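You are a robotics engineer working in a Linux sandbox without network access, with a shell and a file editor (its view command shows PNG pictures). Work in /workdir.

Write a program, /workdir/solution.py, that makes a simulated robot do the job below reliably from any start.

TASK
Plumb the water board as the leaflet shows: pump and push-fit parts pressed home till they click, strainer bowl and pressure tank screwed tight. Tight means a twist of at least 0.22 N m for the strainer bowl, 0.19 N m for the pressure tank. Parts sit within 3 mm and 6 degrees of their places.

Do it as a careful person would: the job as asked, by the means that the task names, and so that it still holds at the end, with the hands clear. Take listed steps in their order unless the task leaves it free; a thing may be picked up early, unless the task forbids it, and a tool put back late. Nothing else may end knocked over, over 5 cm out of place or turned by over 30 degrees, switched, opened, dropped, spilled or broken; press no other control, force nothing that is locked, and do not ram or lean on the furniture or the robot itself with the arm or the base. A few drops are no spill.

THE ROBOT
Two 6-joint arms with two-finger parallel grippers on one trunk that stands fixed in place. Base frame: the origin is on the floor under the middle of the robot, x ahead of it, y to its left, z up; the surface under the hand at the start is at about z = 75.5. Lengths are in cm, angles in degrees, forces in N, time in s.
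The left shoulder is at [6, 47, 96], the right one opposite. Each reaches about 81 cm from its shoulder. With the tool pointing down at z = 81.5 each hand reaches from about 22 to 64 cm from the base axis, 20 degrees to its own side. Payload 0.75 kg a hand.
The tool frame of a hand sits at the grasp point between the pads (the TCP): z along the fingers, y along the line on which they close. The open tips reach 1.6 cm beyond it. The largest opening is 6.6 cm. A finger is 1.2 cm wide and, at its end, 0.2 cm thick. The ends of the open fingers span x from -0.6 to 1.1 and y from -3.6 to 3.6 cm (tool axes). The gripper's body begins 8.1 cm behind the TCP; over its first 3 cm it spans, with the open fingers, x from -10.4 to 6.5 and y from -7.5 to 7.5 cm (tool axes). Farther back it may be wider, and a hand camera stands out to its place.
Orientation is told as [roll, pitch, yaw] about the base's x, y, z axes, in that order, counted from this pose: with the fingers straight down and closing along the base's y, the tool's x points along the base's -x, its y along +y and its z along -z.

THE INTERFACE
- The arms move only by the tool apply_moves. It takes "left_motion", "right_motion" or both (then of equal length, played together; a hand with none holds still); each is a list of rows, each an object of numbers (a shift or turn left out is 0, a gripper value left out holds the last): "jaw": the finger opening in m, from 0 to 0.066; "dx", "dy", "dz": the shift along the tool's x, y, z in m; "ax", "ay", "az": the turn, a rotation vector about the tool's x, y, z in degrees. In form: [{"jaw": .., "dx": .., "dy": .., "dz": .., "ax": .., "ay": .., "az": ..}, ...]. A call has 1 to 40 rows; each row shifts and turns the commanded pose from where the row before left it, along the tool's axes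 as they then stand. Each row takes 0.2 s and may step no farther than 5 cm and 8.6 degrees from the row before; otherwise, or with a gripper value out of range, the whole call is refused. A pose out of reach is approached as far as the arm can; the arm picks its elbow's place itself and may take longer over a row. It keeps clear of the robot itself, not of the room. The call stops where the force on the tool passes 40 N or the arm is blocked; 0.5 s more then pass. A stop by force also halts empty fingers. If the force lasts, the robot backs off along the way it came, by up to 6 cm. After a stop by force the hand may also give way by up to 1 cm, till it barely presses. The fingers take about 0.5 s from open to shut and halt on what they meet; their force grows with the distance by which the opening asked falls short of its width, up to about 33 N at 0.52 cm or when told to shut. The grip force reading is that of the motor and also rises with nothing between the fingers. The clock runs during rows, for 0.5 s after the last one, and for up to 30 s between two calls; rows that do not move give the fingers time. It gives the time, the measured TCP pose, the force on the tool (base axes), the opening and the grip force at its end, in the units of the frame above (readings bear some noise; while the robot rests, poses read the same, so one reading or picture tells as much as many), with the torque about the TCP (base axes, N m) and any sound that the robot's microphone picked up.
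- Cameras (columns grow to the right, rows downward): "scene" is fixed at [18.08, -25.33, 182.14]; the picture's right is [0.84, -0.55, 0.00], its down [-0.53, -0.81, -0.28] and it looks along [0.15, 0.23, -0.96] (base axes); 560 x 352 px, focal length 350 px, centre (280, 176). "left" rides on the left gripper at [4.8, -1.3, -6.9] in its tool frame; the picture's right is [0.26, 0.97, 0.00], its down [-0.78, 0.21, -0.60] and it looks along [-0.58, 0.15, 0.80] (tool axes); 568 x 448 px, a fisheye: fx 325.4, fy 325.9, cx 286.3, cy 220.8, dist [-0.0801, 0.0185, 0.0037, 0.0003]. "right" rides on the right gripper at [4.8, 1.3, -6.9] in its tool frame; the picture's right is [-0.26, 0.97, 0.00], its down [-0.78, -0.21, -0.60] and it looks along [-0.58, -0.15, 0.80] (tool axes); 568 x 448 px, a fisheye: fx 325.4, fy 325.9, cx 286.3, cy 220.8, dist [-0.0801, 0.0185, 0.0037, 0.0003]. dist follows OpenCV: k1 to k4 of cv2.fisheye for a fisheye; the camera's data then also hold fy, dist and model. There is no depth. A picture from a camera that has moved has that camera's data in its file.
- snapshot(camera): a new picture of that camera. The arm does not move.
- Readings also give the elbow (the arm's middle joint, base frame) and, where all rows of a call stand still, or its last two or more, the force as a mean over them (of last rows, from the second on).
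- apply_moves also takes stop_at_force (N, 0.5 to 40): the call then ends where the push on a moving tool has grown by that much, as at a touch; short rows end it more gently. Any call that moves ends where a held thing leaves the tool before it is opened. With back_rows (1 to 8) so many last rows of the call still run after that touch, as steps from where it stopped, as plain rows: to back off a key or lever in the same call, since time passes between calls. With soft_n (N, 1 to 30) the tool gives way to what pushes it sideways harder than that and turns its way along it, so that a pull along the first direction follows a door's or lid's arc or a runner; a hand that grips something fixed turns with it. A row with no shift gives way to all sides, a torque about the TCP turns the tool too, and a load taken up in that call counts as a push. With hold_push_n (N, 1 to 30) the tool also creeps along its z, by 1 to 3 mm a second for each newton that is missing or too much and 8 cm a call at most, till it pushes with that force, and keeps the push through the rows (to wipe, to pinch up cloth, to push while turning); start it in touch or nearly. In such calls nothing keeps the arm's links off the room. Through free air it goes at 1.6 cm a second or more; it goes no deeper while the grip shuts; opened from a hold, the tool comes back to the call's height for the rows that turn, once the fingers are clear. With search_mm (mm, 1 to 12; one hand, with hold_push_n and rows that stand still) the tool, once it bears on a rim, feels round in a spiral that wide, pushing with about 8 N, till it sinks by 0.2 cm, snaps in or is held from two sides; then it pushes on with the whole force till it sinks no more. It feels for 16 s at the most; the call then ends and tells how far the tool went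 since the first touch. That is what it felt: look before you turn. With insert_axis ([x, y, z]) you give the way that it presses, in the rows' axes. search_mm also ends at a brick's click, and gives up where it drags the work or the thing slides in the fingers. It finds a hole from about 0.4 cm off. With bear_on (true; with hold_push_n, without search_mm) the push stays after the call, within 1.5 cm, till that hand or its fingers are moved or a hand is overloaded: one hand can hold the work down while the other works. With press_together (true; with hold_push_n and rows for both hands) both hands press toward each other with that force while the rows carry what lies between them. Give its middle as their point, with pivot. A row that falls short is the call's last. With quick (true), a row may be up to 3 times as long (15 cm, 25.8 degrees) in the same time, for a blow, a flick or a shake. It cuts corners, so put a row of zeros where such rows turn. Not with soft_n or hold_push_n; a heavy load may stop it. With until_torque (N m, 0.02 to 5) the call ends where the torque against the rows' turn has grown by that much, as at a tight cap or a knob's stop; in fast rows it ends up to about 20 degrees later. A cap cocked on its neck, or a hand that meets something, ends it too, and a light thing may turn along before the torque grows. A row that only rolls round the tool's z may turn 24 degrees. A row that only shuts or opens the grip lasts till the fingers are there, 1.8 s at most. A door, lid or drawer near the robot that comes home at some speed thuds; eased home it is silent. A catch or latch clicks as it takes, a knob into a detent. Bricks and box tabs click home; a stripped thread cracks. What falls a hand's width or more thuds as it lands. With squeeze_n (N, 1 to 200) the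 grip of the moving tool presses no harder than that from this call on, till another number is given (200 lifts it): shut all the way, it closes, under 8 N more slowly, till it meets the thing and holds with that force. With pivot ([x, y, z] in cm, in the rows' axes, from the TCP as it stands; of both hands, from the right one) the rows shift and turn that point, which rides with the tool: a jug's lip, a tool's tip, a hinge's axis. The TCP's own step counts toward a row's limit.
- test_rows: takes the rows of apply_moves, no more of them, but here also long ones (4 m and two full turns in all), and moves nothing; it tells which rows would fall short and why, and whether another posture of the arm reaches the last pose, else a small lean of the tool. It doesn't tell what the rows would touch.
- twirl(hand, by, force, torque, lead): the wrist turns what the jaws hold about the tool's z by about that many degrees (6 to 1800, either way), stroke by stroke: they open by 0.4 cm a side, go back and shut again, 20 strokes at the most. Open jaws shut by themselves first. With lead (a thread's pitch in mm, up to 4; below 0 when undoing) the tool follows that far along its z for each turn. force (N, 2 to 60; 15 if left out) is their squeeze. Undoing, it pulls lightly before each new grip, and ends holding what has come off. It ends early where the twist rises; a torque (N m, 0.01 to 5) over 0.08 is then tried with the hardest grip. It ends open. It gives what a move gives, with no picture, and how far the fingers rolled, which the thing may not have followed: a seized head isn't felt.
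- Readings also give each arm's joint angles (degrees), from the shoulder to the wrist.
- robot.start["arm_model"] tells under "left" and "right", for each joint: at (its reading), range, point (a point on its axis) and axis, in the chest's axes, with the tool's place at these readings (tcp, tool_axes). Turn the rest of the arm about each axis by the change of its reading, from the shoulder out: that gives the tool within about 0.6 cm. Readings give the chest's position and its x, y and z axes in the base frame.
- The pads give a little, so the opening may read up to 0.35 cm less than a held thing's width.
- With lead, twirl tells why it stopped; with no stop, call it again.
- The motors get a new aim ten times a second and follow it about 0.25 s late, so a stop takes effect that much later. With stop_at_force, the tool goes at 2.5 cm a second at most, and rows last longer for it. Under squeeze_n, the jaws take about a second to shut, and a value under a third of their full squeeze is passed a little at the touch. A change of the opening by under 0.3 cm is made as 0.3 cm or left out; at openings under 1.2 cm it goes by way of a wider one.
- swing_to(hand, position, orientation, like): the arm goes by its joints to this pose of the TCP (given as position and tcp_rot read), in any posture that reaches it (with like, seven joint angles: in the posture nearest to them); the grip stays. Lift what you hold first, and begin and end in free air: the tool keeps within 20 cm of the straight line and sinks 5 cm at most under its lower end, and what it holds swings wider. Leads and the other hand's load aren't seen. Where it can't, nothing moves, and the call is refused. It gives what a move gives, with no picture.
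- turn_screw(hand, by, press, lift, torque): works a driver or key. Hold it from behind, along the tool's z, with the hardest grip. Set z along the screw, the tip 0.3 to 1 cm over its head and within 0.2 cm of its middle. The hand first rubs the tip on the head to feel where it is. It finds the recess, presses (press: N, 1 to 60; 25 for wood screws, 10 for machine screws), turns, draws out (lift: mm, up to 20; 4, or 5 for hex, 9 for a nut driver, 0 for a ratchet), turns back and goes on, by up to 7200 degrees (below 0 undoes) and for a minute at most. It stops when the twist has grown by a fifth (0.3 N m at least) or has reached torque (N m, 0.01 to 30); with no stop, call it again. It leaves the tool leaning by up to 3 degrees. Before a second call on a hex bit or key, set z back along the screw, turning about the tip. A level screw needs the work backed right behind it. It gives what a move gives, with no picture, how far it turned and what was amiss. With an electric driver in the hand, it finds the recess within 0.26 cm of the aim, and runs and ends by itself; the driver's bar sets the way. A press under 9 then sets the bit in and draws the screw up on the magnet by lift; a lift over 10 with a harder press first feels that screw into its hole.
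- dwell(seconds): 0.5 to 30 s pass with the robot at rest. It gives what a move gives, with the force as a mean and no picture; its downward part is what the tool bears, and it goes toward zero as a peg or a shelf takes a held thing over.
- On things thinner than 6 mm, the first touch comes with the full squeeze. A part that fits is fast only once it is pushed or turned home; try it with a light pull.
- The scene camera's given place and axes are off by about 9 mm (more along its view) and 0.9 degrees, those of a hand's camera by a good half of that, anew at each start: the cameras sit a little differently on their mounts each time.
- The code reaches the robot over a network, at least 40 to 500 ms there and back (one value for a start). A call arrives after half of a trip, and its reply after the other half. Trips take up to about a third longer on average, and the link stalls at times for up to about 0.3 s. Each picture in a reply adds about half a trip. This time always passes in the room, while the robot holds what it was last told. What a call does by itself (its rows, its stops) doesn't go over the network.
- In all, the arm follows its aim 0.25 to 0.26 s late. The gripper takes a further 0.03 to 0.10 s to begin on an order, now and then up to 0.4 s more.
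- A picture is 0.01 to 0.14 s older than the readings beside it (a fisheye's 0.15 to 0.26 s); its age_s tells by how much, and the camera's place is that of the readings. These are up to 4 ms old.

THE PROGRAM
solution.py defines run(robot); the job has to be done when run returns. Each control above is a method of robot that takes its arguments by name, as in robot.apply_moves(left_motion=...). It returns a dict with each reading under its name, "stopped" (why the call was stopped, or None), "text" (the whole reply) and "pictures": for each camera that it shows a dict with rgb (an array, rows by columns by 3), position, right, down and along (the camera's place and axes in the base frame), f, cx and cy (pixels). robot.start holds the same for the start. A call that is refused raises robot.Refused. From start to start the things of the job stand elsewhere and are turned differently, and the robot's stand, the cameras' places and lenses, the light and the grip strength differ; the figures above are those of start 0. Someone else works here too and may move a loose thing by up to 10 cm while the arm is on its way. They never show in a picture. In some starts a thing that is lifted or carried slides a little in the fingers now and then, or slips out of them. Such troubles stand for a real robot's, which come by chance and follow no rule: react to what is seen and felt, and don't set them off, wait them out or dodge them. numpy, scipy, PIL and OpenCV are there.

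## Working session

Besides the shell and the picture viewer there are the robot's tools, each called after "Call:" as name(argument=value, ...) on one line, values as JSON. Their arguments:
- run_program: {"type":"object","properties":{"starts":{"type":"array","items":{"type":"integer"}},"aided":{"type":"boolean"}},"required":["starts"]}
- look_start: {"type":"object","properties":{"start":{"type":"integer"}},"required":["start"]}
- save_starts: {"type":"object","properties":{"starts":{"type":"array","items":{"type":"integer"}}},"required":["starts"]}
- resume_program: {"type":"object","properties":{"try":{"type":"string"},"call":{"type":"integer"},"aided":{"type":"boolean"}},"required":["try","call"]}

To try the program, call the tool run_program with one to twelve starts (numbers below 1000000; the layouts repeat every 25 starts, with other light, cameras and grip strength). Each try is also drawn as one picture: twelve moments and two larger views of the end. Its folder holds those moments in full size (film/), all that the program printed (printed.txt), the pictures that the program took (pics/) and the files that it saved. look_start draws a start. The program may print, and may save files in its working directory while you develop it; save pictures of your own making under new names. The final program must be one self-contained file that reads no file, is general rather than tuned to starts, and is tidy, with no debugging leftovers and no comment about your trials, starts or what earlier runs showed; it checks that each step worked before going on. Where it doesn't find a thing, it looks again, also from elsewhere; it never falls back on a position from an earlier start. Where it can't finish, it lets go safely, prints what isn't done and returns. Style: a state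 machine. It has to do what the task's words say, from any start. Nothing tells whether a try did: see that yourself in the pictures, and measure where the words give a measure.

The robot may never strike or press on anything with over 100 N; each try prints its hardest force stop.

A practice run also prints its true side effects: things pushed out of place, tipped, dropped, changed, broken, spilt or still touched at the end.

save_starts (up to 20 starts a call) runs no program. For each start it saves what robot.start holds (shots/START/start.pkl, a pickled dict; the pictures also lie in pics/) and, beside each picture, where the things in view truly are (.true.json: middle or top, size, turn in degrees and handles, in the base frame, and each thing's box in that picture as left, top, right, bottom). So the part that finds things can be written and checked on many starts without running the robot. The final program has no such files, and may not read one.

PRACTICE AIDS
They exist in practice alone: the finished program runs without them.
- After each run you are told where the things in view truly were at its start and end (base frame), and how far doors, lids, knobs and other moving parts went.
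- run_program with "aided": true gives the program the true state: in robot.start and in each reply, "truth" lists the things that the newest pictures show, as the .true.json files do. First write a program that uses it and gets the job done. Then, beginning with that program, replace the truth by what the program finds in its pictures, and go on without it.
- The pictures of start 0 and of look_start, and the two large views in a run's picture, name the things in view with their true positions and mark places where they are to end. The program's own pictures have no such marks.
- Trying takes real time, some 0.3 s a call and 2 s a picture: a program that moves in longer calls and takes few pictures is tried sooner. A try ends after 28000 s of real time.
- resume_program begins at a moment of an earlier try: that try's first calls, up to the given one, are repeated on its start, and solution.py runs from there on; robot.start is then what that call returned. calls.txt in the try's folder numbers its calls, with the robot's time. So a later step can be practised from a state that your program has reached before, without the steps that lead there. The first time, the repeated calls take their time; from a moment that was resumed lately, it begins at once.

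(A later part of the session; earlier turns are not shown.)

```bash
cd /workdir; cat src/35_jobs.py src/40_fit.py
```

```text
# ---------------------------------------------------------------- parts, their grips and their seats

PAD = np.array([0.4, 0.0, 0.9])          # the middle of the finger pads, in the tool frame
LEANS, SPINS = np.arange(0, 181, 10), np.arange(0, 360, 10)

# A round stretch of a part where it may be gripped. bite is how far the fingertips pass its middle.
# passing marks one that serves only to hand the part over.
Handle = collections.namedtuple('Handle', 'middle axis diameter bite cost passing', defaults=(0.7, 0, False))


class Part(Body):
    """A loose part.

    seat is its place in the board's frame, depth how far it sinks into that place, and joint how it
    is fixed there. folds tells how often it looks the same in a full turn about its z; 0 means round.
    """

    def __init__(self, name, shape, seat, depth, joint, handles, folds=0, squeeze=200, weight=0.2):
        super().__init__(name, shape)
        self.seat, self.depth, self.joint, self.handles = seat, depth, joint, handles
        self.folds, self.squeeze, self.weight = folds, squeeze, weight
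        self.fitted = False

    def grips(self):
        return Grips(self)


class Grips:
    """All ways to hold a part, as poses of the tool in its frame, with the spins about a handle side by side."""

    def __init__(self, part):
        self.poses = np.concatenate([
            frame(h.axis, across(h.axis)[0], h.middle) @ turn(Z, SPINS) @ turn(Y, 180 - lean) @ turn(Z, roll)
            @ shift(-PAD[0], 0, h.bite - FINGERTIP) for h in part.handles for lean in LEANS for roll in (0, 180)])
        self.widths, self.costs, self.loose = np.repeat(
            [(h.diameter, h.cost, np.inf if h.passing else 0) for h in part.handles], len(self.poses) // len(part.handles), 0).T
        self.openings = np.minimum(self.widths + 1.4, OPEN)
        stride = 1 if part.folds else len(SPINS)
        for width, opening in set(zip(self.widths, self.openings)):
            chosen = np.flatnonzero(self.widths == width)
            for jaw, back in ((width + 0.3, 0), (opening, 0), (opening, 1.5), (opening, 3)):
                balls = placed(self.poses[chosen[::stride]] @ shift(0, 0, -back), hand_balls(jaw))
                gaps = part.shape.distance(balls[..., :3].reshape(-1, 3), 4.0).reshape(balls.shape[:2]) - balls[..., 3]
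                self.costs[chosen[np.repeat(gaps.min(1), stride) < 0]] = np.inf

    def nearest(self, grip):
        """The cost of working with the listed grip that is most like this one."""
        unlike = norm(carry(self.poses, PAD) - carry(grip, PAD)) + angle(self.poses[:, :3, 2], grip[:3, 2]) / 30
        return self.loose[np.where(np.isfinite(self.costs), unlike, np.inf).argmin()]

    def beside(self, grip, width, wanted=True):
        """The cost of each grip for a second hand, while a first one holds the part with this grip."""
        costs, first = np.full(len(self.costs), np.inf), placed(grip, np.vstack([hand_balls(width), finger_balls(width + 1)]))
        for second in np.unique(self.widths):
            chosen = np.flatnonzero(np.isfinite(self.costs) & (self.widths == second) & wanted
                                    & (angle(self.poses[:, :3, 2], grip[:3, 2]) > 45))
            for part in np.array_split(chosen, len(chosen) // 100 + 1):
                balls = placed(self.poses[part], np.vstack([hand_balls(second), finger_balls(second + 1.4)]))
                costs[part] = tightness(ball_gaps(balls, first) - 0.15) * 2
        return costs


def make_parts():
    """The parts in the leaflet's order."""
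    def port(name, z):
        return shift(MANIFOLD_X, PORTS[name], z)

    def link(name, span, colour, seat):
        handles = [Handle((0, 0, 4.05), Y, 1.16, 0.9)]
        handles += [Handle((0, k * span / 2, z), Z, diameter, cost=1, passing=True)
                    for k in (-1, 1) for z, diameter in ((3.4, 2.06), (0.7, 1.16))]
        return Part(name, link_shape(span, colour), seat, 1.7, 'push', handles, folds=2)

    stem = PORT_TOP - 1.72
    parts = [
        Part('pump', pump_shape(), shift(*CRADLE, 0), 0.8, 'push',
             [Handle((0, 0.2, 3.68), Y, 4.88, 1.2), Handle((0, -4.5, 3.68), Y, 4.88, 1.2, 8, True)], folds=1, weight=3),
        Part('screen', screen_shape(), shift(*STRAINER, 2.6), 0.9, 'set',
             [Handle((0, 0, 3.2), Z, 2.3), Handle((0, 0, 0.8), Z, 2.3, cost=1, passing=True)], squeeze=8),
        Part('ring', ring_shape(), shift(*STRAINER, 2.22), 1.3, 'set', [Handle((0, 0, 0.2), Z, 5.0, 0.5)], squeeze=2),
        Part('bowl', bowl_shape(), shift(*STRAINER, 2.5), 1.0, 'screw', [Handle((0, 0, 3.2), Z, 4.7, 1.0)]),
        link('short link', 7.5, BLACK, shift(MANIFOLD_X - 3.75, PORTS['link'], stem) @ turn(Z, 90)),
        link('long link', 9.0, PAINTS['blue'], shift(OUTLET[0], OUTLET[1] - 4.5, stem)),
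        Part('tank', tank_shape(), port('tank', 3.03), 1.05, 'screw',
             [Handle((0, 0, z), Z, 5.58, 1.2, cost) for z, cost in ((9.3, 0.5), (7.0, 0), (4.5, 1))], weight=1.5),
        Part('stop', stop_shape(), port('stop', stem), 1.7, 'push',
             [Handle((0, 0, 2.65), Z, 1.8, 0.55), Handle((0, 0, 0.7), Z, 1.18, 0.5, 1, True)]),
        Part('gauge', gauge_shape(), port('gauge', stem), 1.7, 'push',
             [Handle((0, 0, 3.8), Z, 4.2, 0.8), Handle((0, 0, 0.8), Z, 1.16, cost=1, passing=True)], weight=0.6)]
    parts += [Part(f'{colour} riser', riser_shape(PAINTS[colour]), port(colour, stem), 1.7, 'push',
                   [Handle((0, 0, 4.6), Z, 1.18, 0.9), Handle((0, 0, 3.4), Z, 1.18, 0.9, 0.5),
                    Handle((0, 0, 1.4), Z, 1.18, 0.9, 0.5, True)])
              for colour in ('green', 'red', 'blue')]
    parts += [Part(f'{colour} valve', valve_shape(PAINTS[colour]), port(colour, stem + 4.5), 1.7, 'push',
                   [Handle((0, 0, 4.5), Z, 2.16, 0.8), Handle((0, 0, 1.1), Z, 2.16, cost=1, passing=True)], folds=1)
              for colour in ('green', 'red', 'blue')]
    return parts
# ---------------------------------------------------------------- pictures and model fitting

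TONE_AXES = np.array([[1 / 3, 1 / 3, 1 / 3], [1.0, -1.0, 0.0], [-0.7, -0.7, 1.4]]).T


def tone(rgb):
    """Log brightness and two log colour ratios; differences of these don't depend on the light."""
    return np.log(np.asarray(rgb, np.float32) + 14) @ TONE_AXES.astype(np.float32)


class View:
    """A picture with its lens and the pose of its camera."""

    def __init__(self, picture):
        self.rgb = np.ascontiguousarray(picture['rgb'][..., :3])
        self.pose = frame(picture['along'], picture['down'], picture['position'])
        self.focal = np.array([picture['f'], picture.get('fy', picture['f'])], float)
        self.centre = np.array([picture['cx'], picture['cy']], float)
        self.dist = np.array(picture['dist']) if picture.get('model') == 'fisheye' else None
        self.size = np.array(self.rgb.shape[1::-1])
        self.hand, self.blurred = [], {}

    @property
    def position(self):
        return self.pose[:3, 3]

    def _bend(self, theta):
        if self.dist is None:
            return np.tan(np.minimum(theta, 1.5))
        return theta * np.polyval(np.r_[self.dist[::-1], 1], np.minimum(theta, 1.4) ** 2)

    def project(self, points):
        local = (points - self.position) @ self.pose[:3, :3]
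        radius = np.hypot(local[..., 0], local[..., 1]) + 1e-9
        scale = self._bend(np.arctan2(radius, local[..., 2])) / radius
        return local[..., :2] * scale[..., None] * self.focal + self.centre

    def rays(self, pixels):
        flat = (pixels - self.centre) / self.focal
        radius = norm(flat) + 1e-9
        angles = np.linspace(0, 1.4, 400)
        theta = np.interp(radius, self._bend(angles), angles)
        local = np.concatenate([flat * (np.sin(theta) / radius)[..., None], np.cos(theta)[..., None]], -1)
        return local @ self.pose[:3, :3].T

    def shows(self, pixels, margin=4):
        inside = ((pixels > margin) & (pixels < self.size - 1 - margin)).all(-1)
        return inside & (norm(pixels - self.centre) < 0.97 * self.focal[0] - margin)

    def sample(self, pixels, image=None):
        grid = pixels.reshape(-1, pixels.shape[-2], 2).astype(np.float32)
        image = self.rgb.astype(np.float32) if image is None else image
        values = cv2.remap(image, grid, None, cv2.INTER_LINEAR, borderMode=cv2.BORDER_REPLICATE)
        return values.reshape(pixels.shape[:-1] + image.shape[2:])

    def tones(self, blur):
        if blur not in self.blurred:
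            self.blurred = {blur: cv2.GaussianBlur(tone(self.rgb), (0, 0), blur * 0.6)}
        return self.blurred[blur]

    def on_level(self, pixels, z):
        """Where the rays through these pixels meet the height z."""
        rays = self.rays(pixels)
        return self.position + rays * ((z - self.position[2]) / np.minimum(rays[..., 2], -1e-3))[..., None]


class Outline:
    """The edges of a body that should show in a view, with the colours on their two sides."""

    def __init__(self, view, body, others, hidden_by_hand=True):
        self.view, self.body = view, body
        scene = [body] + [b for b in [*others, *view.hand * hidden_by_hand] if b is not body and b.pose is not None]
        local, tangents, steps, trust = body.shape.edges(carry(inverse(body.pose), view.position))
        points = carry(body.pose, local)
        pixels = view.project(points)
        along = (view.project(points + 0.01 * tangents @ body.pose[:3, :3].T) - pixels) * 100
        normals = unit(along)[:, ::-1] * (1, -1)
        weights = trust * np.minimum(norm(along) * steps / 5, 1)
        keep = np.flatnonzero(view.shows(pixels) & (weights > 0.02))
        probes = pixels[keep] + np.array([0, -1.0, 1.0])[:, None, None] * normals[keep]
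        rays = view.rays(probes)
        rays[0] = unit(points[keep] - view.position)
        depth, colour, backing, index = cast(scene, view.position, rays.reshape(-1, 3))
        tones = tone(colour.reshape(3, -1, 3)[1:])
        own = index.reshape(3, -1)[1:] == 0
        good = ((depth[:len(keep)] > norm(points[keep] - view.position) - 0.03) & own.any(0)
                & (norm(tones[0] - tones[1]) > 0.12) & (backing.reshape(3, -1)[1:] >= 0).all(0))
        keep = keep[good]
        self.local, self.normals, self.weights = local[keep], normals[keep], weights[keep]
        self.tones, self.own = tones[:, good], own[:, good]

    def __len__(self):
        return len(self.local)

    def thin(self, count):
        """Keeps about so many samples, of equal weight."""
        total = np.cumsum(self.weights)
        keep = np.searchsorted(total, (np.arange(count) + 0.5) / count * total[-1])
        keep, self.weights = np.unique(keep, return_counts=True)
        self.local, self.normals = self.local[keep], self.normals[keep]
        self.tones, self.own = self.tones[:, keep], self.own[:, keep]

    def points(self):
        return carry(self.body.pose, self.local)

    def likeness(self, before, after):
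        """How well the tones on the two sides of an edge agree with the model, from 0 to 1."""
        expected = self.tones[0] - self.tones[1]
        size = norm(expected)
        seen = before - after
        strength = dot(seen, expected / size[:, None])
        score = np.clip(strength / np.clip(0.4 * size, 0.1, 0.45), 0, 1) * (strength / (norm(seen) + 1e-6)) ** 2
        for side, tones, own in zip((before, after), self.tones, self.own):
            spread = np.where(own, 0.35, 0.7) + 0.3 * norm(tones[:, 1:])
            score = score * np.exp(-0.5 * (norm(side[..., 1:] - tones[:, 1:]) / spread) ** 2)
        return score

    def search(self, reach):
        """Finds the candidate edges on a line across each sample."""
        self.pixels = self.view.project(self.points())
        steps = np.arange(-reach - 3, reach + 4.0)
        line = self.pixels + steps[:, None, None] * self.normals
        sideways = self.normals[:, ::-1] * (1, -1)
        profile = self.view.sample(np.stack([line - sideways, line, line + sideways])).mean(0)
        tones = tone(profile)
        score = self.likeness((tones[:-6] + 2 * tones[1:-5]) / 3, (2 * tones[5:-1] + tones[6:]) / 3)
        slope = norm(2 * (profile[3:-1] - profile[1:-3]) + 0.5 * (profile[4:] - profile[:-4]))
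        left, here, right = slope[:-2], slope[1:-1], slope[2:]
        fine = 0.5 * (left - right) / np.minimum(left - 2 * here + right, -1e-6)
        self.offsets = steps[3:-3, None] + np.clip(fine, -0.5, 0.5)
        self.scores = np.where((here >= left) & (here > right) & self.view.shows(line[3:-3], 2), score, 0)

    def match(self, spread):
        """Residual in pixels, weight and gradient by the point's position, for each sample."""
        points = self.points()
        pixels = self.view.project(points)
        misses = self.offsets - dot(pixels - self.pixels, self.normals)
        merit = self.scores * np.exp(-0.5 * (misses / spread) ** 2)
        best = merit.argmax(0), np.arange(len(self))
        gradient = dot(self.view.project(points + 0.01 * np.eye(3)[:, None]) - pixels, self.normals).T * 100
        share = merit[best] / (merit.sum(0) + 0.15)
        self.found = np.minimum(2 * merit[best], 1)
        return misses[best], self.weights * share, gradient, points


class Fit:
    """Moves free cameras and bodies till the models' edges lie on the pictures' edges.

    free maps each thing to the information matrix that ties it to the pose it starts from.
    """

    def __init__(self, views, bodies, free, others=(), spreads=(10, 5, 2.5, 1.3), anchors=None):
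        self.things = list(free)
        self.anchors = {thing: thing.pose.copy() for thing in free} | (anchors or {})
        self.free = free
        scene = list(bodies) + [b for b in others if b not in bodies]
        for spread in spreads:
            self.outlines = [Outline(view, body, scene) for view in views for body in bodies
                             if view in free or body in free]
            self.outlines = [o for o in self.outlines if len(o)]
            for outline in self.outlines:
                outline.search(int(2 * spread) + 2)
            for factor in (1, 0.85, 0.7, 0.7):
                self._step(max(spread * factor, 1.2))

    def _step(self, spread):
        size = 6 * len(self.things)
        self.seen, pull = np.zeros((size, size)), np.zeros(size)
        for outline in self.outlines:
            misses, weights, gradient, points = outline.match(spread)
            jacobian = np.zeros((len(outline), size))
            for thing, sign in ((outline.body, 1), (outline.view, -1)):
                if thing in self.free:
                    at = 6 * self.things.index(thing)
                    jacobian[:, at:at + 3] = sign * np.radians(np.cross(points - thing.position, gradient))
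                    jacobian[:, at + 3:at + 6] = sign * gradient
            weighted = jacobian.T * weights / (0.8 * spread) ** 2
            self.seen += weighted @ jacobian
            pull += weighted @ misses
        self.information = self.seen.copy()
        for i, thing in enumerate(self.things):
            block = slice(6 * i, 6 * i + 6)
            self.information[block, block] += self.free[thing]
            pull[block] += self.free[thing] @ offset(thing.pose, self.anchors[thing])
        for thing, step in zip(self.things, np.linalg.solve(self.information, pull).reshape(-1, 6)):
            thing.pose = nudged(thing.pose, step)

    def support(self, body=None, view=None):
        """Share of the expected edges that were found, and the number found."""
        chosen = [o for o in self.outlines if body in (None, o.body) and view in (None, o.view)]
        found = sum(o.weights @ o.found for o in chosen)
        return found / (sum(o.weights.sum() for o in chosen) + 1e-6), found

    def covariance(self, thing):
        at = 6 * self.things.index(thing)
        return np.linalg.inv(self.information)[at:at + 6, at:at + 6]


def edge_scores(outline, pixels, blur):
    """Mean likeness of the outline at each of a stack of pixel positions."""
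    image = outline.view.tones(blur)
    sides = [outline.view.sample(pixels + side * blur * outline.normals, image) for side in (-1, 1)]
    score = outline.likeness(*sides) * outline.view.shows(pixels)
    return score @ outline.weights / outline.weights.sum()
```

```bash
cd /workdir; cat src/50_arm.py src/55_rig.py
```

```text
# ---------------------------------------------------------------- the arms

UPPER_ARM, FOREARM, HAND, BEND = np.hypot(30, 6), 30.0, 19.97, np.degrees(np.arctan2(30, 6))
FINGERS_DOWN = np.diag([-1.0, 1.0, -1.0])
WRIST_TO_TOOL = shift(HAND, 0, 0) @ turn(Y, -90) @ pose(FINGERS_DOWN)
JOINT_LIMITS = np.array([(-100, -85, 17, -165, 14, -168), (110, 67, 172, 165, 112, 168)], float)
PLAY = np.array([0.16, 1.0, 0.44, 0.12, 0.25, 0.17])            # degrees that friction holds each joint back
COMPLIANCE = np.array([0.35, 0.4, 0.25, 1.5, 0.7, 2.5])         # degrees that each joint gives per N m
ERROR_SPREAD = np.array([0.8, 0.4, 0.7, 2.8, 1.8, 2.4, 0.5, 0.3, 0.3, 0.3, 0.3, 0.2, 0.2, 0.08, 0.08, 0.08])
OPEN, FINGERTIP = 6.6, 1.6


def finger_shape(side):
    blade = [(x, side * y, z) for z, xs, ys in ((1.6, (-0.085, 0.955), (0, 0.01)), (-4, (-1.97, 2.05), (0.48, 2.59)))
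             for x in xs for y in ys]
    return Shape([Hull(blade, BLACK), box((1.5, 3.6), (0, side * 2.6), (-7, -2.5), BLACK, trust=-1),
                  box((-3.2, 3.6), (side * 0.4, side * 2.6), (-9, -3.8), BLACK, trust=-1)], 0.12)


FINGERS = {side: finger_shape(side) for side in (-1, 1)}


def finger_bodies(tool, width):
    return [Body('finger', shape, tool @ shift(0, side * width / 2, 0)) for side, shape in FINGERS.items()]


PALM = Shape([box((-2.6, 2.6), (-7.5, 7.5), (-12, -8), BLACK, trust=-1), box((2.6, 6.5), (-3, 3), (-12, -6.9), BLACK, trust=-1),
              Rod((0, 0, -9), (0, 0, -23), 3.6, BLACK, trust=-1)])


def finger_balls(width):
    """Balls (x, y, z, radius) that fill both fingers, in the tool frame."""
    balls = []
    for z in (1.5, 1.0, 0.4, -0.3, -1.2, -2.3, -3.6, -5.2, -7.0):
        back = 1.6 - z
        radius = min(0.08 + 0.16 * back, 1.15)
        xs = np.linspace(max(-0.085 - 0.336 * back, -2.7) + radius, 0.955 + 0.21 * back - radius, 3)
        balls += [(x, side * (width / 2 + 0.07 * back + radius), z, radius) for x in xs for side in (-1, 1)]
    return np.array(balls)


PALM_BALLS = np.array([(0, y, -9.9, 2.4) for y in (-5.7, -2.85, 0, 2.85, 5.7)]
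                      + [(4.7, -1, -8, 2.1), (4.7, 1, -8, 2.1), (3.2, 0, -11, 2.3), (-8.2, 0, -12, 3.0),
                         (-4.2, 0, -13, 2.7), (0, 0, -13.5, 3.4), (0, 0, -17, 3.3), (0, 0, -20, 3.8)])


def hand_balls(width):
    return np.vstack([finger_balls(width), PALM_BALLS])


def placed(poses, balls):
    centres = carry(poses, balls[:, :3])
    return np.concatenate([centres, np.broadcast_to(balls[:, 3:], centres.shape[:-1] + (1,))], -1)


class Arm:
    """Kinematics of one arm. Joint angles are as read; poses are true unless they are called nominal."""

    def __init__(self, side, start):
        self.side, self.sign = side, 1 if side == 'right' else -1
        self.shoulder = np.array(start['chest position']) + (6, -47 * self.sign, 0)
        self.error = np.zeros(len(ERROR_SPREAD))
        self.load, self.grip = None, None
        self.read(start)
        self.aim, self.slip = self.joints + self.lag(self.joints, 0), np.zeros(6)
        self.stated_mount = inverse(self.nominal(self.joints)) @ View(start['pictures'][side]).pose
        self.mount, self.mount_information = self.stated_mount, stiffness(0.35, 0.4)

    def read(self, reply):
        rotation = Rotation.from_euler('xyz', reply[f'{self.side}_tcp_rot'], degrees=True).as_matrix()
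        self.joints = self.nominal_joints(pose(rotation @ FINGERS_DOWN, reply[f'{self.side}_position']))
        self.width = reply[f'{self.side}_width']
        self.force = np.array(reply[f'{self.side}_contact_force'])
        self.torque = np.array(reply[f'{self.side}_ft_torque'])
        self.follow()

    def follow(self):
        """Keeps the load with the hand."""
        if self.load:
            self.load.pose = self.tool @ inverse(self.grip)

    def _links(self, joints):
        q = np.moveaxis(np.asarray(joints, float), -1, 0)
        upper = shift(self.shoulder) @ turn(Z, self.sign * q[0]) @ turn(Y, q[1] - BEND)
        elbow = upper @ shift(UPPER_ARM, 0, 0) @ turn(Y, q[2] - 90 + BEND)
        wrist = elbow @ shift(FOREARM, 0, 0) @ turn(X, self.sign * q[3])
        return elbow, wrist, wrist @ turn(Y, q[4]) @ turn(X, self.sign * q[5]) @ WRIST_TO_TOOL

    def nominal(self, joints):
        return self._links(joints)[2]

    def nominal_joints(self, tools):
        hand = tools @ inverse(WRIST_TO_TOOL)
        wrist = hand[..., :3, 3] - self.shoulder
        reach = norm(wrist)
        rise = np.degrees(np.arcsin(wrist[..., 2] / reach))
        upper, lower = (np.degrees(np.arccos(np.clip((a * a + reach ** 2 - b * b) / (2 * a * reach), -1, 1)))
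                        for a, b in ((UPPER_ARM, FOREARM), (FOREARM, UPPER_ARM)))
        m = inverse(turn(Z, heading(wrist)) @ turn(Y, lower - rise)) @ hand
        wrist_angles = np.degrees([self.sign * np.arctan2(m[..., 1, 0], -m[..., 2, 0]),
                                   np.arccos(np.clip(m[..., 0, 0], -1, 1)),
                                   self.sign * np.arctan2(m[..., 0, 1], m[..., 0, 2])])
        return np.stack([self.sign * heading(wrist), BEND - rise - upper, 90 - BEND + upper + lower, *wrist_angles], -1)

    def _ends(self, error):
        """How the arm's foot and its hand sit differently from the drawing."""
        foot = nudged(shift(self.shoulder), np.r_[error[9:11], 0, error[6:9]]) @ shift(-self.shoulder)
        return foot, nudged(np.eye(4), np.r_[error[11:13], 0, error[13:16]])

    def forward(self, joints, error=None):
        error = self.error if error is None else error
        foot, hand = self._ends(error)
        return foot @ self.nominal(joints + error[:6]) @ hand

    def solve(self, tools):
        foot, hand = self._ends(self.error)
        return self.nominal_joints(inverse(foot) @ tools @ inverse(hand)) - self.error[:6]

    @property
    def tool(self):
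        return self.forward(self.joints)

    @staticmethod
    def slack(joints):
        """Degrees left to the nearest joint limit."""
        return np.minimum(joints - JOINT_LIMITS[0], JOINT_LIMITS[1] - joints).min(-1)

    def jacobian(self, joints, point):
        """The turn of the hand (degrees) and the shift of a point on it for a degree at each joint."""
        elbow, wrist, tool = self._links(joints)
        axes = np.array([self.sign * Z, elbow[:3, 1], elbow[:3, 1], self.sign * wrist[:3, 0], wrist[:3, 1],
                         self.sign * tool[:3, 2]])
        origins = np.array([self.shoulder, self.shoulder, elbow[:3, 3]] + 3 * [wrist[:3, 3]])
        return np.c_[axes, np.radians(np.cross(axes, point - origins))].T

    def give(self, joints, force, point, torque=(0, 0, 0)):
        """How far the aim must lie beyond the joints for the hand to exert this force and torque."""
        return COMPLIANCE * (np.r_[torque, np.degrees(force) / 100] @ self.jacobian(joints, point))

    def lag(self, joints, slip):
        """How far the aim lies beyond the joints at rest. slip is the way that each joint last slid."""
        tool = self.nominal(joints)
        sag = np.array([0, -0.012 * norm(tool[:2, 3] - self.shoulder[:2]), -0.3, 0, -0.08, 0])
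        return sag + PLAY * slip + self.give(joints, (self.load.weight if self.load else 0) * Z, tool[:3, 3])

    def balls(self, joints, width):
        """Balls that fill the hand and the arm at each of a stack of postures."""
        elbow, wrist, _ = self._links(joints)
        along = np.array([(x, 0, 0, 3.6) for x in (0, 6, 12, 18, 24)])
        return np.concatenate([placed(self.forward(joints), hand_balls(width)), placed(elbow, along)], -2)

    def rows_to(self, aims, pace=1.0):
        """Rows that take the aim through these postures, none longer than pace times the limit."""
        rows = []
        for aim in aims:
            count = max(1, int(np.ceil(norm(aim - self.aim) / 30 / pace)))
            while True:
                poses = self.nominal(self.aim + np.linspace(0, 1, count + 1)[:, None] * (aim - self.aim))
                steps = inverse(poses[:-1]) @ poses[1:]
                turns = Rotation.from_matrix(steps[:, :3, :3]).as_rotvec(degrees=True)
                excess = max(norm(steps[:, :3, 3]).max() / 4.9, norm(turns).max() / 8.5) / pace
                if excess <= 1:
                    break
                count = max(count + 1, int(count * excess))
            rows += [dict(zip(('dx', 'dy', 'dz', 'ax', 'ay', 'az'), map(float, (*step[:3, 3] / 100, *rotation))))
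                     for step, rotation in zip(steps, turns)]
            self.aim = aim
        return rows
# ---------------------------------------------------------------- moving among things

HOME = np.array([10, -25, 115, 0, 70, 0], float)


class Trouble(Exception):
    """A step can't go on as planned."""


def ball_gaps(balls, others):
    """The smallest gap between each set of balls and one other set."""
    gaps = cdist(balls[..., :3].reshape(-1, 3), others[:, :3]) - others[:, 3]
    return (gaps.min(1).reshape(balls.shape[:-1]) - balls[..., 3]).min(-1)


class Rig:
    """Both arms, the things around them, and the moves that keep clear of those."""

    def __init__(self, robot):
        self.robot = robot
        self.left, self.right = self.arms = [Arm(side, robot.start) for side in ('left', 'right')]
        self.bodies = []
        self.heard = ''

    def other(self, arm):
        return self.right if arm is self.left else self.left

    # -- clearance

    def gaps(self, balls, skip=(), within=3.0):
        """The smallest gap between each set of balls and the table or the things on it."""
        flat = balls.reshape(-1, 4)
        gaps = np.minimum(flat[:, 2] - flat[:, 3] - TABLE, within)
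        for body in self.bodies:
            if body.pose is not None and body not in skip:
                near = np.flatnonzero(norm(flat[:, :3] - body.middle) - flat[:, 3] < body.shape.reach + gaps)
                if len(near):
                    gaps[near] = body.distance(flat[near, :3], gaps[near] + flat[near, 3]) - flat[near, 3]
        return gaps.reshape(balls.shape[:-1]).min(-1)

    def clearance(self, arm, postures, width, skip=()):
        """The gap between an arm with its load and everything else, at each of a stack of postures."""
        balls, other = arm.balls(postures, width), self.other(arm)
        if arm.load:
            marks = np.c_[carry(inverse(arm.grip), arm.load.shape.marks), np.zeros(len(arm.load.shape.marks))]
            balls = np.concatenate([balls, placed(arm.forward(postures), marks)], -2)
        gaps = self.gaps(balls, [arm.load, *skip])
        return gaps if other in skip else np.minimum(gaps, ball_gaps(balls, other.balls(other.joints, other.width)))

    # -- calls

    def play(self, arm, rows, **options):
        """Plays the rows; raises Trouble if the robot stops short."""
        for first in range(0, len(rows), 40):
            reply = self.robot.apply_moves(**{f'{arm.side}_motion': rows[first:first + 40]}, **options)
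            self.heard += reply.get('sound') or ''
            for each in self.arms:
                each.read(reply)
            if reply['stopped']:
                arm.aim, arm.slip = arm.joints + arm.lag(arm.joints, 0), np.zeros(6)
                raise Trouble(f"the {arm.side} arm {reply['stopped']}")

    def move(self, arm, postures, pace=1.0, jaw=None):
        """Moves through the postures in free air, leading each joint by what its friction holds back."""
        aims, here, slip = [], arm.joints, arm.slip
        for posture in postures:
            way = np.where(np.abs(posture - here) > 0.05, np.sign(posture - here), slip)
            if pace < 0.5 and (way != slip).any():
                aims.append(here + arm.lag(here, 0.8 * way))
            aims.append(posture + arm.lag(posture, way))
            before, here, slip = here, posture, way
        rows = arm.rows_to(aims, pace)
        if jaw is not None:
            rows[0]['jaw'] = jaw / 100
        self.play(arm, rows + [{}])
        arm.slip = slip
        arm.aim = np.where(np.abs(here - before) > 1, arm.joints + arm.lag(arm.joints, slip), arm.aim)

    def line(self, arm, goal, pace=0.2, jaw=None):
        """Moves the tool straight to the goal."""
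        start, step = arm.tool, offset(arm.tool, goal)
        count = int(np.ceil(max(norm(step[3:]) / 2.5, norm(step[:3]) / 8, 0.1)))
        postures = arm.solve(np.array([nudged(start, step * (k + 1) / count) for k in range(count)]))
        if arm.slack(postures).min() < -4:
            raise Trouble('a straight move is out of reach')
        self.move(arm, postures, pace, jaw)

    def nudge(self, arm, goal, point, axis):
        """One small step that brings a point of the hand to where the goal has it.

        The shoulder and the elbow are slow to reverse, so they keep their way where a slight tilt
        or a slight miss along the axis allows it.
        """
        at = carry(arm.tool, point)
        miss = np.r_[offset(arm.tool, goal)[:3], carry(goal, point) - at]
        weights = np.zeros((6, 6))
        weights[:3, :3], weights[3:, 3:] = np.eye(3) / 0.6, np.eye(3) / 0.03 - np.outer(axis, axis) * (1 / 0.03 - 1 / 0.12)
        matrix, options = weights @ arm.jacobian(arm.joints, at), []
        for held in ([], [1], [2], [1, 2]):
            step, free = np.zeros(6), [j for j in range(6) if j not in held]
            step[free] = np.linalg.lstsq(np.vstack([matrix[:, free], np.eye(len(free)) / 3]),
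                                         np.r_[weights @ miss, np.zeros(len(free))], rcond=None)[0]
            options.append((norm(matrix @ step - weights @ miss) ** 2 + 5 * (step * arm.slip < 0)[1:3].sum(), step))
        step = min(options, key=lambda option: option[0])[1]
        way = np.where(np.abs(step) > 0.02, np.sign(step), arm.slip)
        before, lead = arm.joints, arm.aim + 0.8 * PLAY * (way - arm.slip)
        self.play(arm, arm.rows_to([lead, lead + step], 0.06))
        slid = (arm.joints - before) * way > np.maximum(0.5 * np.abs(step), 0.03)
        arm.slip = np.where(slid, way, arm.slip + 0.8 * (way - arm.slip))

    def settle(self, arm, goal, point=PAD, axis=Z, within=0.04, tries=5):
        """Nudges the hand till the point is at its goal, above all across the axis."""
        for _ in range(tries):
            miss = carry(goal, point) - carry(arm.tool, point)
            if norm(np.cross(miss, axis)) < within and abs(miss @ axis) < 0.15 and apart(arm.tool, goal)[1] < 1.2:
                return
            self.nudge(arm, goal, point, axis)

    def grip(self, arm, jaw, squeeze=200):
        self.play(arm, [{'jaw': jaw / 100}, {}], squeeze_n=squeeze)

    # -- routes

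    def travel(self, arm, goal, jaw=None):
        """Goes to the posture by a clear route, after the other arm has made way if need be."""
        width, other = max(arm.width, jaw or 0), self.other(arm)
        ends = arm.joints + np.linspace(0.2, 1, 9)[:, None] * (goal - arm.joints)
        if not other.load and ball_gaps(arm.balls(ends, width), other.balls(other.joints, other.width)).min() < 2:
            self.park(other)
        self.move(arm, self.route(arm, goal, width), 0.8 if arm.load else 1.0, jaw)

    def route(self, arm, goal, width):
        ends = np.array([arm.joints, goal])
        tips = arm.forward(ends)[:, :3, 3]
        room = self.clearance(arm, ends, width)

        @functools.cache
        def clear(first, last):
            first, last = np.array(first), np.array(last)
            count = int(np.ceil(np.abs(last - first) @ (1.2, 1.2, 0.9, 0.3, 0.4, 0.2) / 2)) + 1
            postures = first + np.linspace(0, 1, count + 1)[:, None] * (last - first)
            away = norm(arm.forward(postures)[:, None, :3, 3] - tips)
            wanted = np.minimum((np.minimum(room, 1.5) - 0.15 + 0.15 * away).min(1), 2.5)
            return (self.clearance(arm, postures, width) >= wanted).all()

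        def detours():
            yield []
            lifts = np.array([(0, -1, 0, 0, 0.5, 0), (0, -1.5, 1, 0, 0.3, 0)])
            for first, last in sorted(itertools.product((0, 4, 8, 14, 22, 32), repeat=2), key=sum)[1:]:
                for lift in lifts:
                    yield [end + size * lift for end, size in zip(ends, (first, last)) if size]
            random = np.random.default_rng(0)
            for _ in range(40):
                near = ends + random.normal(size=(2, 6)) * (6, 4, 6, 5, 5, 5) + random.uniform(0, 15, (2, 1)) * lifts[1]
                yield [near[0], ends.mean(0) + random.normal(size=6) * 15 + 35 * lifts[1], near[1]]

        for detour in detours():
            path = [tuple(ends[0]), *(tuple(np.clip(q, *JOINT_LIMITS)) for q in detour), tuple(goal)]
            if all(clear(first, last) for first, last in zip(path, path[1:])):
                return np.array(path[1:])
        raise Trouble(f'no clear route for the {arm.side} arm')

    def park(self, arm):
        """Draws the arm up and out of the other's way."""
        if np.abs(arm.joints - HOME)[:3].max() > 5:
            self.move(arm, self.route(arm, HOME, arm.width))
```

```bash
cd /workdir; cat src/60_eyes.py src/65_plan.py
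```

```text
# ---------------------------------------------------------------- looking and calibrating

CAMERA = stiffness(0.25, 0.1)            # how well a calibrated arm knows its camera's pose


def best_pose(view, body, others, poses, blur, samples=160):
    """Scores of a stack of poses of the body, judged by the edges that it shows at its own pose."""
    outline = Outline(view, body, others, hidden_by_hand=False)
    if len(outline) < 8:
        return np.zeros(len(poses))
    outline.thin(samples)
    return np.concatenate([edge_scores(outline, view.project(carry(chunk, outline.local)), blur)
                           for chunk in np.array_split(poses, len(poses) // 500 + 1)])


def grid(*axes):
    return np.array(list(itertools.product(*axes)), float)


def steps(reach, size):
    return np.arange(-round(reach / size), round(reach / size) + 1) * size


class Eyes:
    """Takes pictures, and learns from them where the cameras and the hands truly are."""

    def __init__(self, rig):
        self.rig = rig
        self.board = Body('board', board_shape())
        self.sightings = []

    def view(self, arm, picture=None):
        """A new picture of an arm's camera, placed by the arm's calibration."""
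        view = View(picture or self.rig.robot.snapshot(camera=arm.side)['pictures'][arm.side])
        arm.joints = arm.nominal_joints(view.pose @ inverse(arm.stated_mount))
        arm.follow()
        other = self.rig.other(arm)
        view.arm, view.joints, view.width = arm, arm.joints, arm.width
        view.beside = finger_bodies(other.tool, other.width) + [Body('palm', PALM, other.tool)]
        self.place(view)
        return view

    @staticmethod
    def place(view, camera=None):
        arm = view.arm
        view.pose = arm.forward(view.joints) @ arm.mount if camera is None else camera
        view.hand = finger_bodies(view.pose @ inverse(arm.mount), view.width) + view.beside

    def fit_mount(self, views):
        """Corrects a camera's place on its hand by the outline of the open fingers."""
        arm, fingers = views[0].arm, finger_bodies(np.eye(4), views[0].width)
        for view in views:
            view.pose, view.hand = arm.mount, []
        shifts = grid(steps(1.2, 0.1), steps(1.1, 0.1), steps(1.2, 0.3))
        scores = sum(best_pose(view, finger, fingers, translations(-shifts) @ finger.pose, 3, 60)
                     for finger in fingers for view in views[:2])
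        guess = shift(shifts[(scores - 0.04 * dot(shifts, shifts)).argmax()]) @ arm.mount
        information, pull = stiffness(0.35, 0.4), np.zeros(6)
        for view in views:
            view.pose = guess
            fit = Fit([view], fingers, {view: stiffness(0.35, 0.4)}, anchors={view: arm.mount}, spreads=(5, 2.5, 1.5))
            if fit.support()[0] > 0.5:
                information, pull = information + fit.seen / 3, pull + fit.seen / 3 @ offset(arm.mount, view.pose)
        arm.mount = nudged(arm.mount, np.linalg.solve(information, pull))
        for view in views:
            self.place(view)

    def find_board(self, view):
        """Searches the whole working area for the board."""
        board, found = self.board, []
        board.pose = shift(48, 0, BOARD_TOP)
        places = translations(grid(48 + steps(12, 1), steps(22, 1), [BOARD_TOP]))
        tip = view.arm.forward(view.joints)[:3, 3]
        poses = np.concatenate([turn_about(tip, Z, yaw) @ places for yaw in steps(8, 4)])
        scores = best_pose(view, board, [], poses, 7)
        for _ in range(5):
            board.pose = poses[scores.argmax()]
            scores[norm(poses[:, :3, 3] - board.position) < 2.5] = 0
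            fit = Fit([view], [board], {board: stiffness(3, 1.5)}, spreads=(16, 10, 6, 3, 1.5))
            found.append((fit.support()[1] * (fit.support()[0] > 0.55), board.pose))
        count, seen = max(found, key=lambda item: item[0])
        board.pose = shift(*seen[:2, 3], BOARD_TOP) @ turn(Z, heading(seen[:3, 0]))
        if count < 100:
            board.pose = None
            return False
        self.place(view, board.pose @ inverse(seen) @ view.pose)
        return self.sight(view, 0)

    def sight(self, view, doubt):
        """Notes where the camera is by the board, to calibrate the arm by. It may be off by doubt degrees."""
        if len(Outline(view, self.board, [])) < 150:
            return False
        if doubt:
            tip = view.arm.forward(view.joints)[:3, 3]
            turns = grid(steps(doubt, 1.2), steps(doubt, 1.2), steps(1.3 * doubt, 2))
            poses = np.tile(np.eye(4), (len(turns), 1, 1))
            poses[:, :3, :3] = Rotation.from_rotvec(turns, degrees=True).as_matrix()
            poses = shift(tip) @ poses @ shift(-tip)
            scores = best_pose(view, self.board, [], poses @ self.board.pose, 5) - 2e-4 * dot(turns, turns)
            self.place(view, inverse(poses[scores.argmax()]) @ view.pose)
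        fit = Fit([view], [self.board], {view: stiffness(2, 1)}, self.rig.bodies,
                  spreads=(12, 7, 4, 2, 1.3) if doubt else (5, 2.5, 1.3))
        share, count = fit.support()
        if share < 0.55 or count < 50:
            return False
        self.note(view, fit.seen)
        return True

    def note(self, view, information):
        floor = np.linalg.inv(stiffness(0.1, 0.04))
        information = np.linalg.solve(np.eye(6) + information @ floor, information)
        self.sightings.append((view.arm, view.joints, inverse(self.board.pose) @ view.pose,
                               (information + information.T) / 2))

    def calibrate(self, move_board):
        """Finds the errors of both arms, and the board's place, that best explain all sightings."""
        arms, size = self.rig.arms, len(ERROR_SPREAD)
        spread = np.r_[ERROR_SPREAD, ERROR_SPREAD, np.full(3, 10 if move_board else 1e-4)]
        owners, joints, cameras, informations = (np.array(column) for column in zip(*self.sightings))

        def board_at(x):
            return nudged(self.board.pose, np.r_[0, 0, x[-1], x[-3:-1], 0])

        def misses(x):
            expected = np.zeros(cameras.shape)
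            for arm, error in zip(arms, x[:2 * size].reshape(2, size)):
                expected[owners == arm] = arm.forward(joints[owners == arm], error) @ arm.mount
            return offset(expected, board_at(x) @ cameras)

        x = np.r_[arms[0].error, arms[1].error, 0, 0, 0]
        for _ in range(4 if move_board else 1):
            here = misses(x)
            jacobian = np.stack([(misses(x + 1e-3 * e) - here) / 1e-3 for e in np.eye(len(x))], -1)
            weights = informations / np.sqrt(1 + np.einsum('ni,nij,nj->n', here, informations, here) / 12)[:, None, None]
            matrix = np.einsum('nia,nij,njb->ab', jacobian, weights, jacobian, optimize=True) + np.diag(spread ** -2)
            x = x - np.linalg.solve(matrix, np.einsum('nia,nij,nj->a', jacobian, weights, here) + x / spread ** 2)
        arms[0].error, arms[1].error = x[:2 * size].reshape(2, size)
        self.board.pose = board_at(x)
        return misses(np.r_[x[:-3], 0, 0, 0])

    def orient(self, views):
        """Finds the board and calibrates both arms by a first round of views."""
        for arm in self.rig.arms:
            self.fit_mount([view for view in views if view.arm is arm][:5])
        central = sorted(views, key=lambda view: norm(view.on_level(view.centre, BOARD_TOP) - (50, 0, BOARD_TOP)))
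        if not any(self.find_board(view) for view in central[:8]):
            raise Trouble('the board was not found')
        for final in (False, True):
            for view in central:
                known = sum(sighting[0] is view.arm for sighting in self.sightings)
                self.place(view)
                if self.sight(view, 0 if final else 6 if known < 3 else 2.4) and not final:
                    self.calibrate(True)
            if not final:
                self.sightings = []
        if min(sum(sighting[0] is arm for sighting in self.sightings) for arm in self.rig.arms) < 3:
            raise Trouble('a camera saw too little of the board')
        self.calibrate(True)
        for view in views:
            self.place(view)
# ---------------------------------------------------------------- choosing grips and viewpoints

APPROACH, HOVER = 6.5, 3.0               # free way before a grip, and over a seat's mouth
SIGHT = unit((-0.3, 0, 0.95))            # a line of sight that the fingers leave free, in the tool frame
LOOKS = np.array([turn(Z, h) @ turn(Y, -tilt) @ pose(FINGERS_DOWN) @ turn(Z, roll)
                  for tilt in (0, 15, 30, 45, 58) for h in (range(-90, 91, 18) if tilt else [0])
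                  for roll in (0, 45, -45, 90, -90, 180)])
MEETING = np.array([36.0, 0.0, 100.0])
TUMBLES = np.array([pose(r, MEETING) for r in Rotation.random(600, random_state=0).as_matrix()])


def awkwardness(joints):
    """A cost for postures near a joint's limit or with a twisted wrist; infinite out of reach."""
    slack = Arm.slack(joints)
    cost = 10 / np.maximum(slack, 1) + np.abs(joints[..., 3]) / 90 + np.abs(joints[..., 5]) / 200
    return np.where(slack > 1.5, cost, np.inf)


def tightness(gaps):
    """A cost for passing close by something; infinite for touching it."""
    return np.where(gaps > 0.03, 1.5 / (np.maximum(gaps, 0) + 0.25), np.inf)


def strokes(costs):
    """How many spins in a row can be reached when turning clockwise from each spin."""
    reachable, counts = np.isfinite(costs), np.zeros(costs.shape)
    going = reachable.copy()
    for k in range(1, len(SPINS)):
        going &= np.roll(reachable, k, -1)
        counts += going
    return counts


class Planner:
    """Finds ways to hold and to see things that are in reach and keep clear."""

    def __init__(self, rig, board):
        self.rig, self.board = rig, board

    def efforts(self, arm, tools, widths, moves, skip):
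        """The cost of working at each tool pose, with the hand also passing through the moves from it."""
        joints = arm.solve(tools)
        costs, gaps = awkwardness(joints), np.full(len(tools), 3.0)
        stages = [joints] + [arm.solve(moved) for moved in moves]
        for stage in stages[1:]:
            costs[(arm.slack(stage) < -1) | (np.abs(stage - joints).max(-1) > 50)] = np.inf
        for stage in stages:
            for width in np.unique(widths):
                chosen = np.flatnonzero(np.isfinite(costs) & (widths == width) & (gaps > 0))
                if len(chosen):
                    gaps[chosen] = np.minimum(gaps[chosen], self.rig.gaps(arm.balls(stage[chosen], width), skip))
        return costs + tightness(gaps)

    def pick_costs(self, arm, part):
        grips = part.grips
        costs, valid = grips.costs.copy(), np.isfinite(grips.costs)
        tools = part.pose @ grips.poses[valid]
        moves = [tools @ shift(0, 0, -APPROACH / 2), tools @ shift(0, 0, -APPROACH), shift(0, 0, HOVER + 1) @ tools]
        costs[valid] += self.efforts(arm, tools, grips.openings[valid], moves, [part]) + angle(tools[:, :3, 2], -Z) / 60
        return costs

    def fixing_costs(self, arm, part, grips, widths):
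        """The cost of fixing the part with each grip, at each of the spins that its seat allows."""
        spins = np.arange(part.folds) * 360 / part.folds if part.folds else SPINS
        seats = self.board.pose @ part.seat @ turn(Z, spins)
        tools = (seats @ grips[:, None]).reshape(-1, 4, 4)
        moves = [tools @ shift(0, 0, -APPROACH / 2), shift(0, 0, part.depth + HOVER) @ tools]
        widths = np.minimum(np.repeat(widths, len(seats)) + 0.8, OPEN)
        costs = self.efforts(arm, tools, widths, moves, [part]).reshape(len(grips), len(seats))
        if part.joint == 'screw':
            counts = strokes(costs)
            costs = np.where(counts >= 3, costs + 30 / (counts + 1), np.inf)
        return costs + (angle(grips[:, :3, 2], -Z)[:, None] / 35) ** 2, seats

    def seat_costs(self, arm, part):
        """The cost of fixing the part, for all its grips."""
        grips, stride = part.grips, 1 if part.folds else len(SPINS)
        costs = grips.costs[::stride] + grips.loose[::stride]
        valid = np.isfinite(costs)
        costs[valid] += self.fixing_costs(arm, part, grips.poses[::stride][valid], grips.widths[::stride][valid])[0].min(1)
        return np.repeat(costs, stride)

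    def seat_for(self, arm):
        """The best way for the load to sit as it is held now, or None."""
        part = arm.load
        costs, seats = self.fixing_costs(arm, part, arm.grip[None], [arm.width])
        return seats[costs.argmin()] if np.isfinite(costs.min()) and np.isfinite(part.grips.nearest(arm.grip)) else None

    def pick_for(self, part):
        """The arm and the grip to pick the part up with, minding what has to follow."""
        picks = {arm: self.pick_costs(arm, part) for arm in self.rig.arms}
        seats = {arm: self.seat_costs(arm, part) for arm in self.rig.arms}
        options = []
        for arm, costs in picks.items():
            options.append(((costs + seats[arm]).min(), arm, (costs + seats[arm]).argmin()))
        for relay in (False, True):
            if min(option[0] for option in options) > 20 + 15 * relay:
                for arm, costs in picks.items():
                    for index in cheapest(costs, 10):
                        passing = self.passing(arm, part, part.grips.poses[index], part.grips.widths[index], seats, relay)
                        options.append((costs[index] + passing[0], arm, index))
        cost, arm, index = min(options, key=lambda option: option[0])
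        if not np.isfinite(cost):
            raise Trouble(f'no grip on the {part.name} is in reach')
        return arm, index

    def passing(self, giver, part, grip, width, seats, relay):
        """Cost, taker's grip and the part's pose of the best handover. A relay is handed back afterwards."""
        taker, grips = self.rig.other(giver), part.grips
        costs = seats[taker] + 8
        if relay:
            costs = np.full(len(costs), np.inf)
            for index in cheapest(seats[giver], 3):
                costs = np.minimum(costs, grips.costs + grips.beside(grips.poses[index], grips.widths[index])
                                   + seats[giver][index] + 16)
        costs = costs + grips.beside(grip, width, np.isfinite(costs))
        giving, options = awkwardness(giver.solve(TUMBLES @ grip)), [(np.inf, None, None)]
        places, giving = TUMBLES[np.isfinite(giving)], giving[np.isfinite(giving)]
        for index in cheapest(costs, 25):
            tools = places @ grips.poses[index]
            taking = awkwardness(taker.solve(tools)) + awkwardness(taker.solve(tools @ shift(0, 0, -APPROACH)))
            options.append((costs[index] + (giving + taking).min(), index, places[(giving + taking).argmin()]))
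        return min(options, key=lambda option: option[0])

    def viewpoint(self, arm, target, distances, merit, skip=()):
        """A posture whose camera has a free view of the target. merit gives a cost for lines of sight."""
        other = self.rig.other(arm)
        looks = turn(Z, heading(target - arm.shoulder)) @ LOOKS
        tools = np.concatenate([shift(target) @ looks @ shift(-arm.mount[:3, 3] - d * SIGHT) for d in distances])
        joints = arm.solve(tools)
        sights = target - carry(tools, arm.mount[:3, 3])
        costs = awkwardness(joints) + np.abs(joints - arm.joints).max(1) / 150 + merit(sights)
        for chosen in np.array_split(cheapest(costs, 240), 6):
            if len(chosen):
                lines = target - unit(sights[chosen])[:, None] * np.linspace(3, norm(sights[chosen]) - 3, 10).T[..., None]
                lines = np.concatenate([lines, np.zeros(lines.shape[:2] + (1,))], -1)
                free = np.minimum(self.rig.gaps(lines, skip), ball_gaps(lines, other.balls(other.joints, other.width)))
                room = self.rig.clearance(arm, joints[chosen], OPEN)
                total = costs[chosen] + tightness(free) + tightness(room - 2.2) / 2
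                if np.isfinite(total.min()):
                    return joints[chosen[total.argmin()]]
        raise Trouble(f'no free view for the {arm.side} camera')


def cheapest(costs, count):
    """Indices of the lowest finite costs."""
    order = np.argsort(costs)[:count]
    return order[np.isfinite(costs[order])]
```

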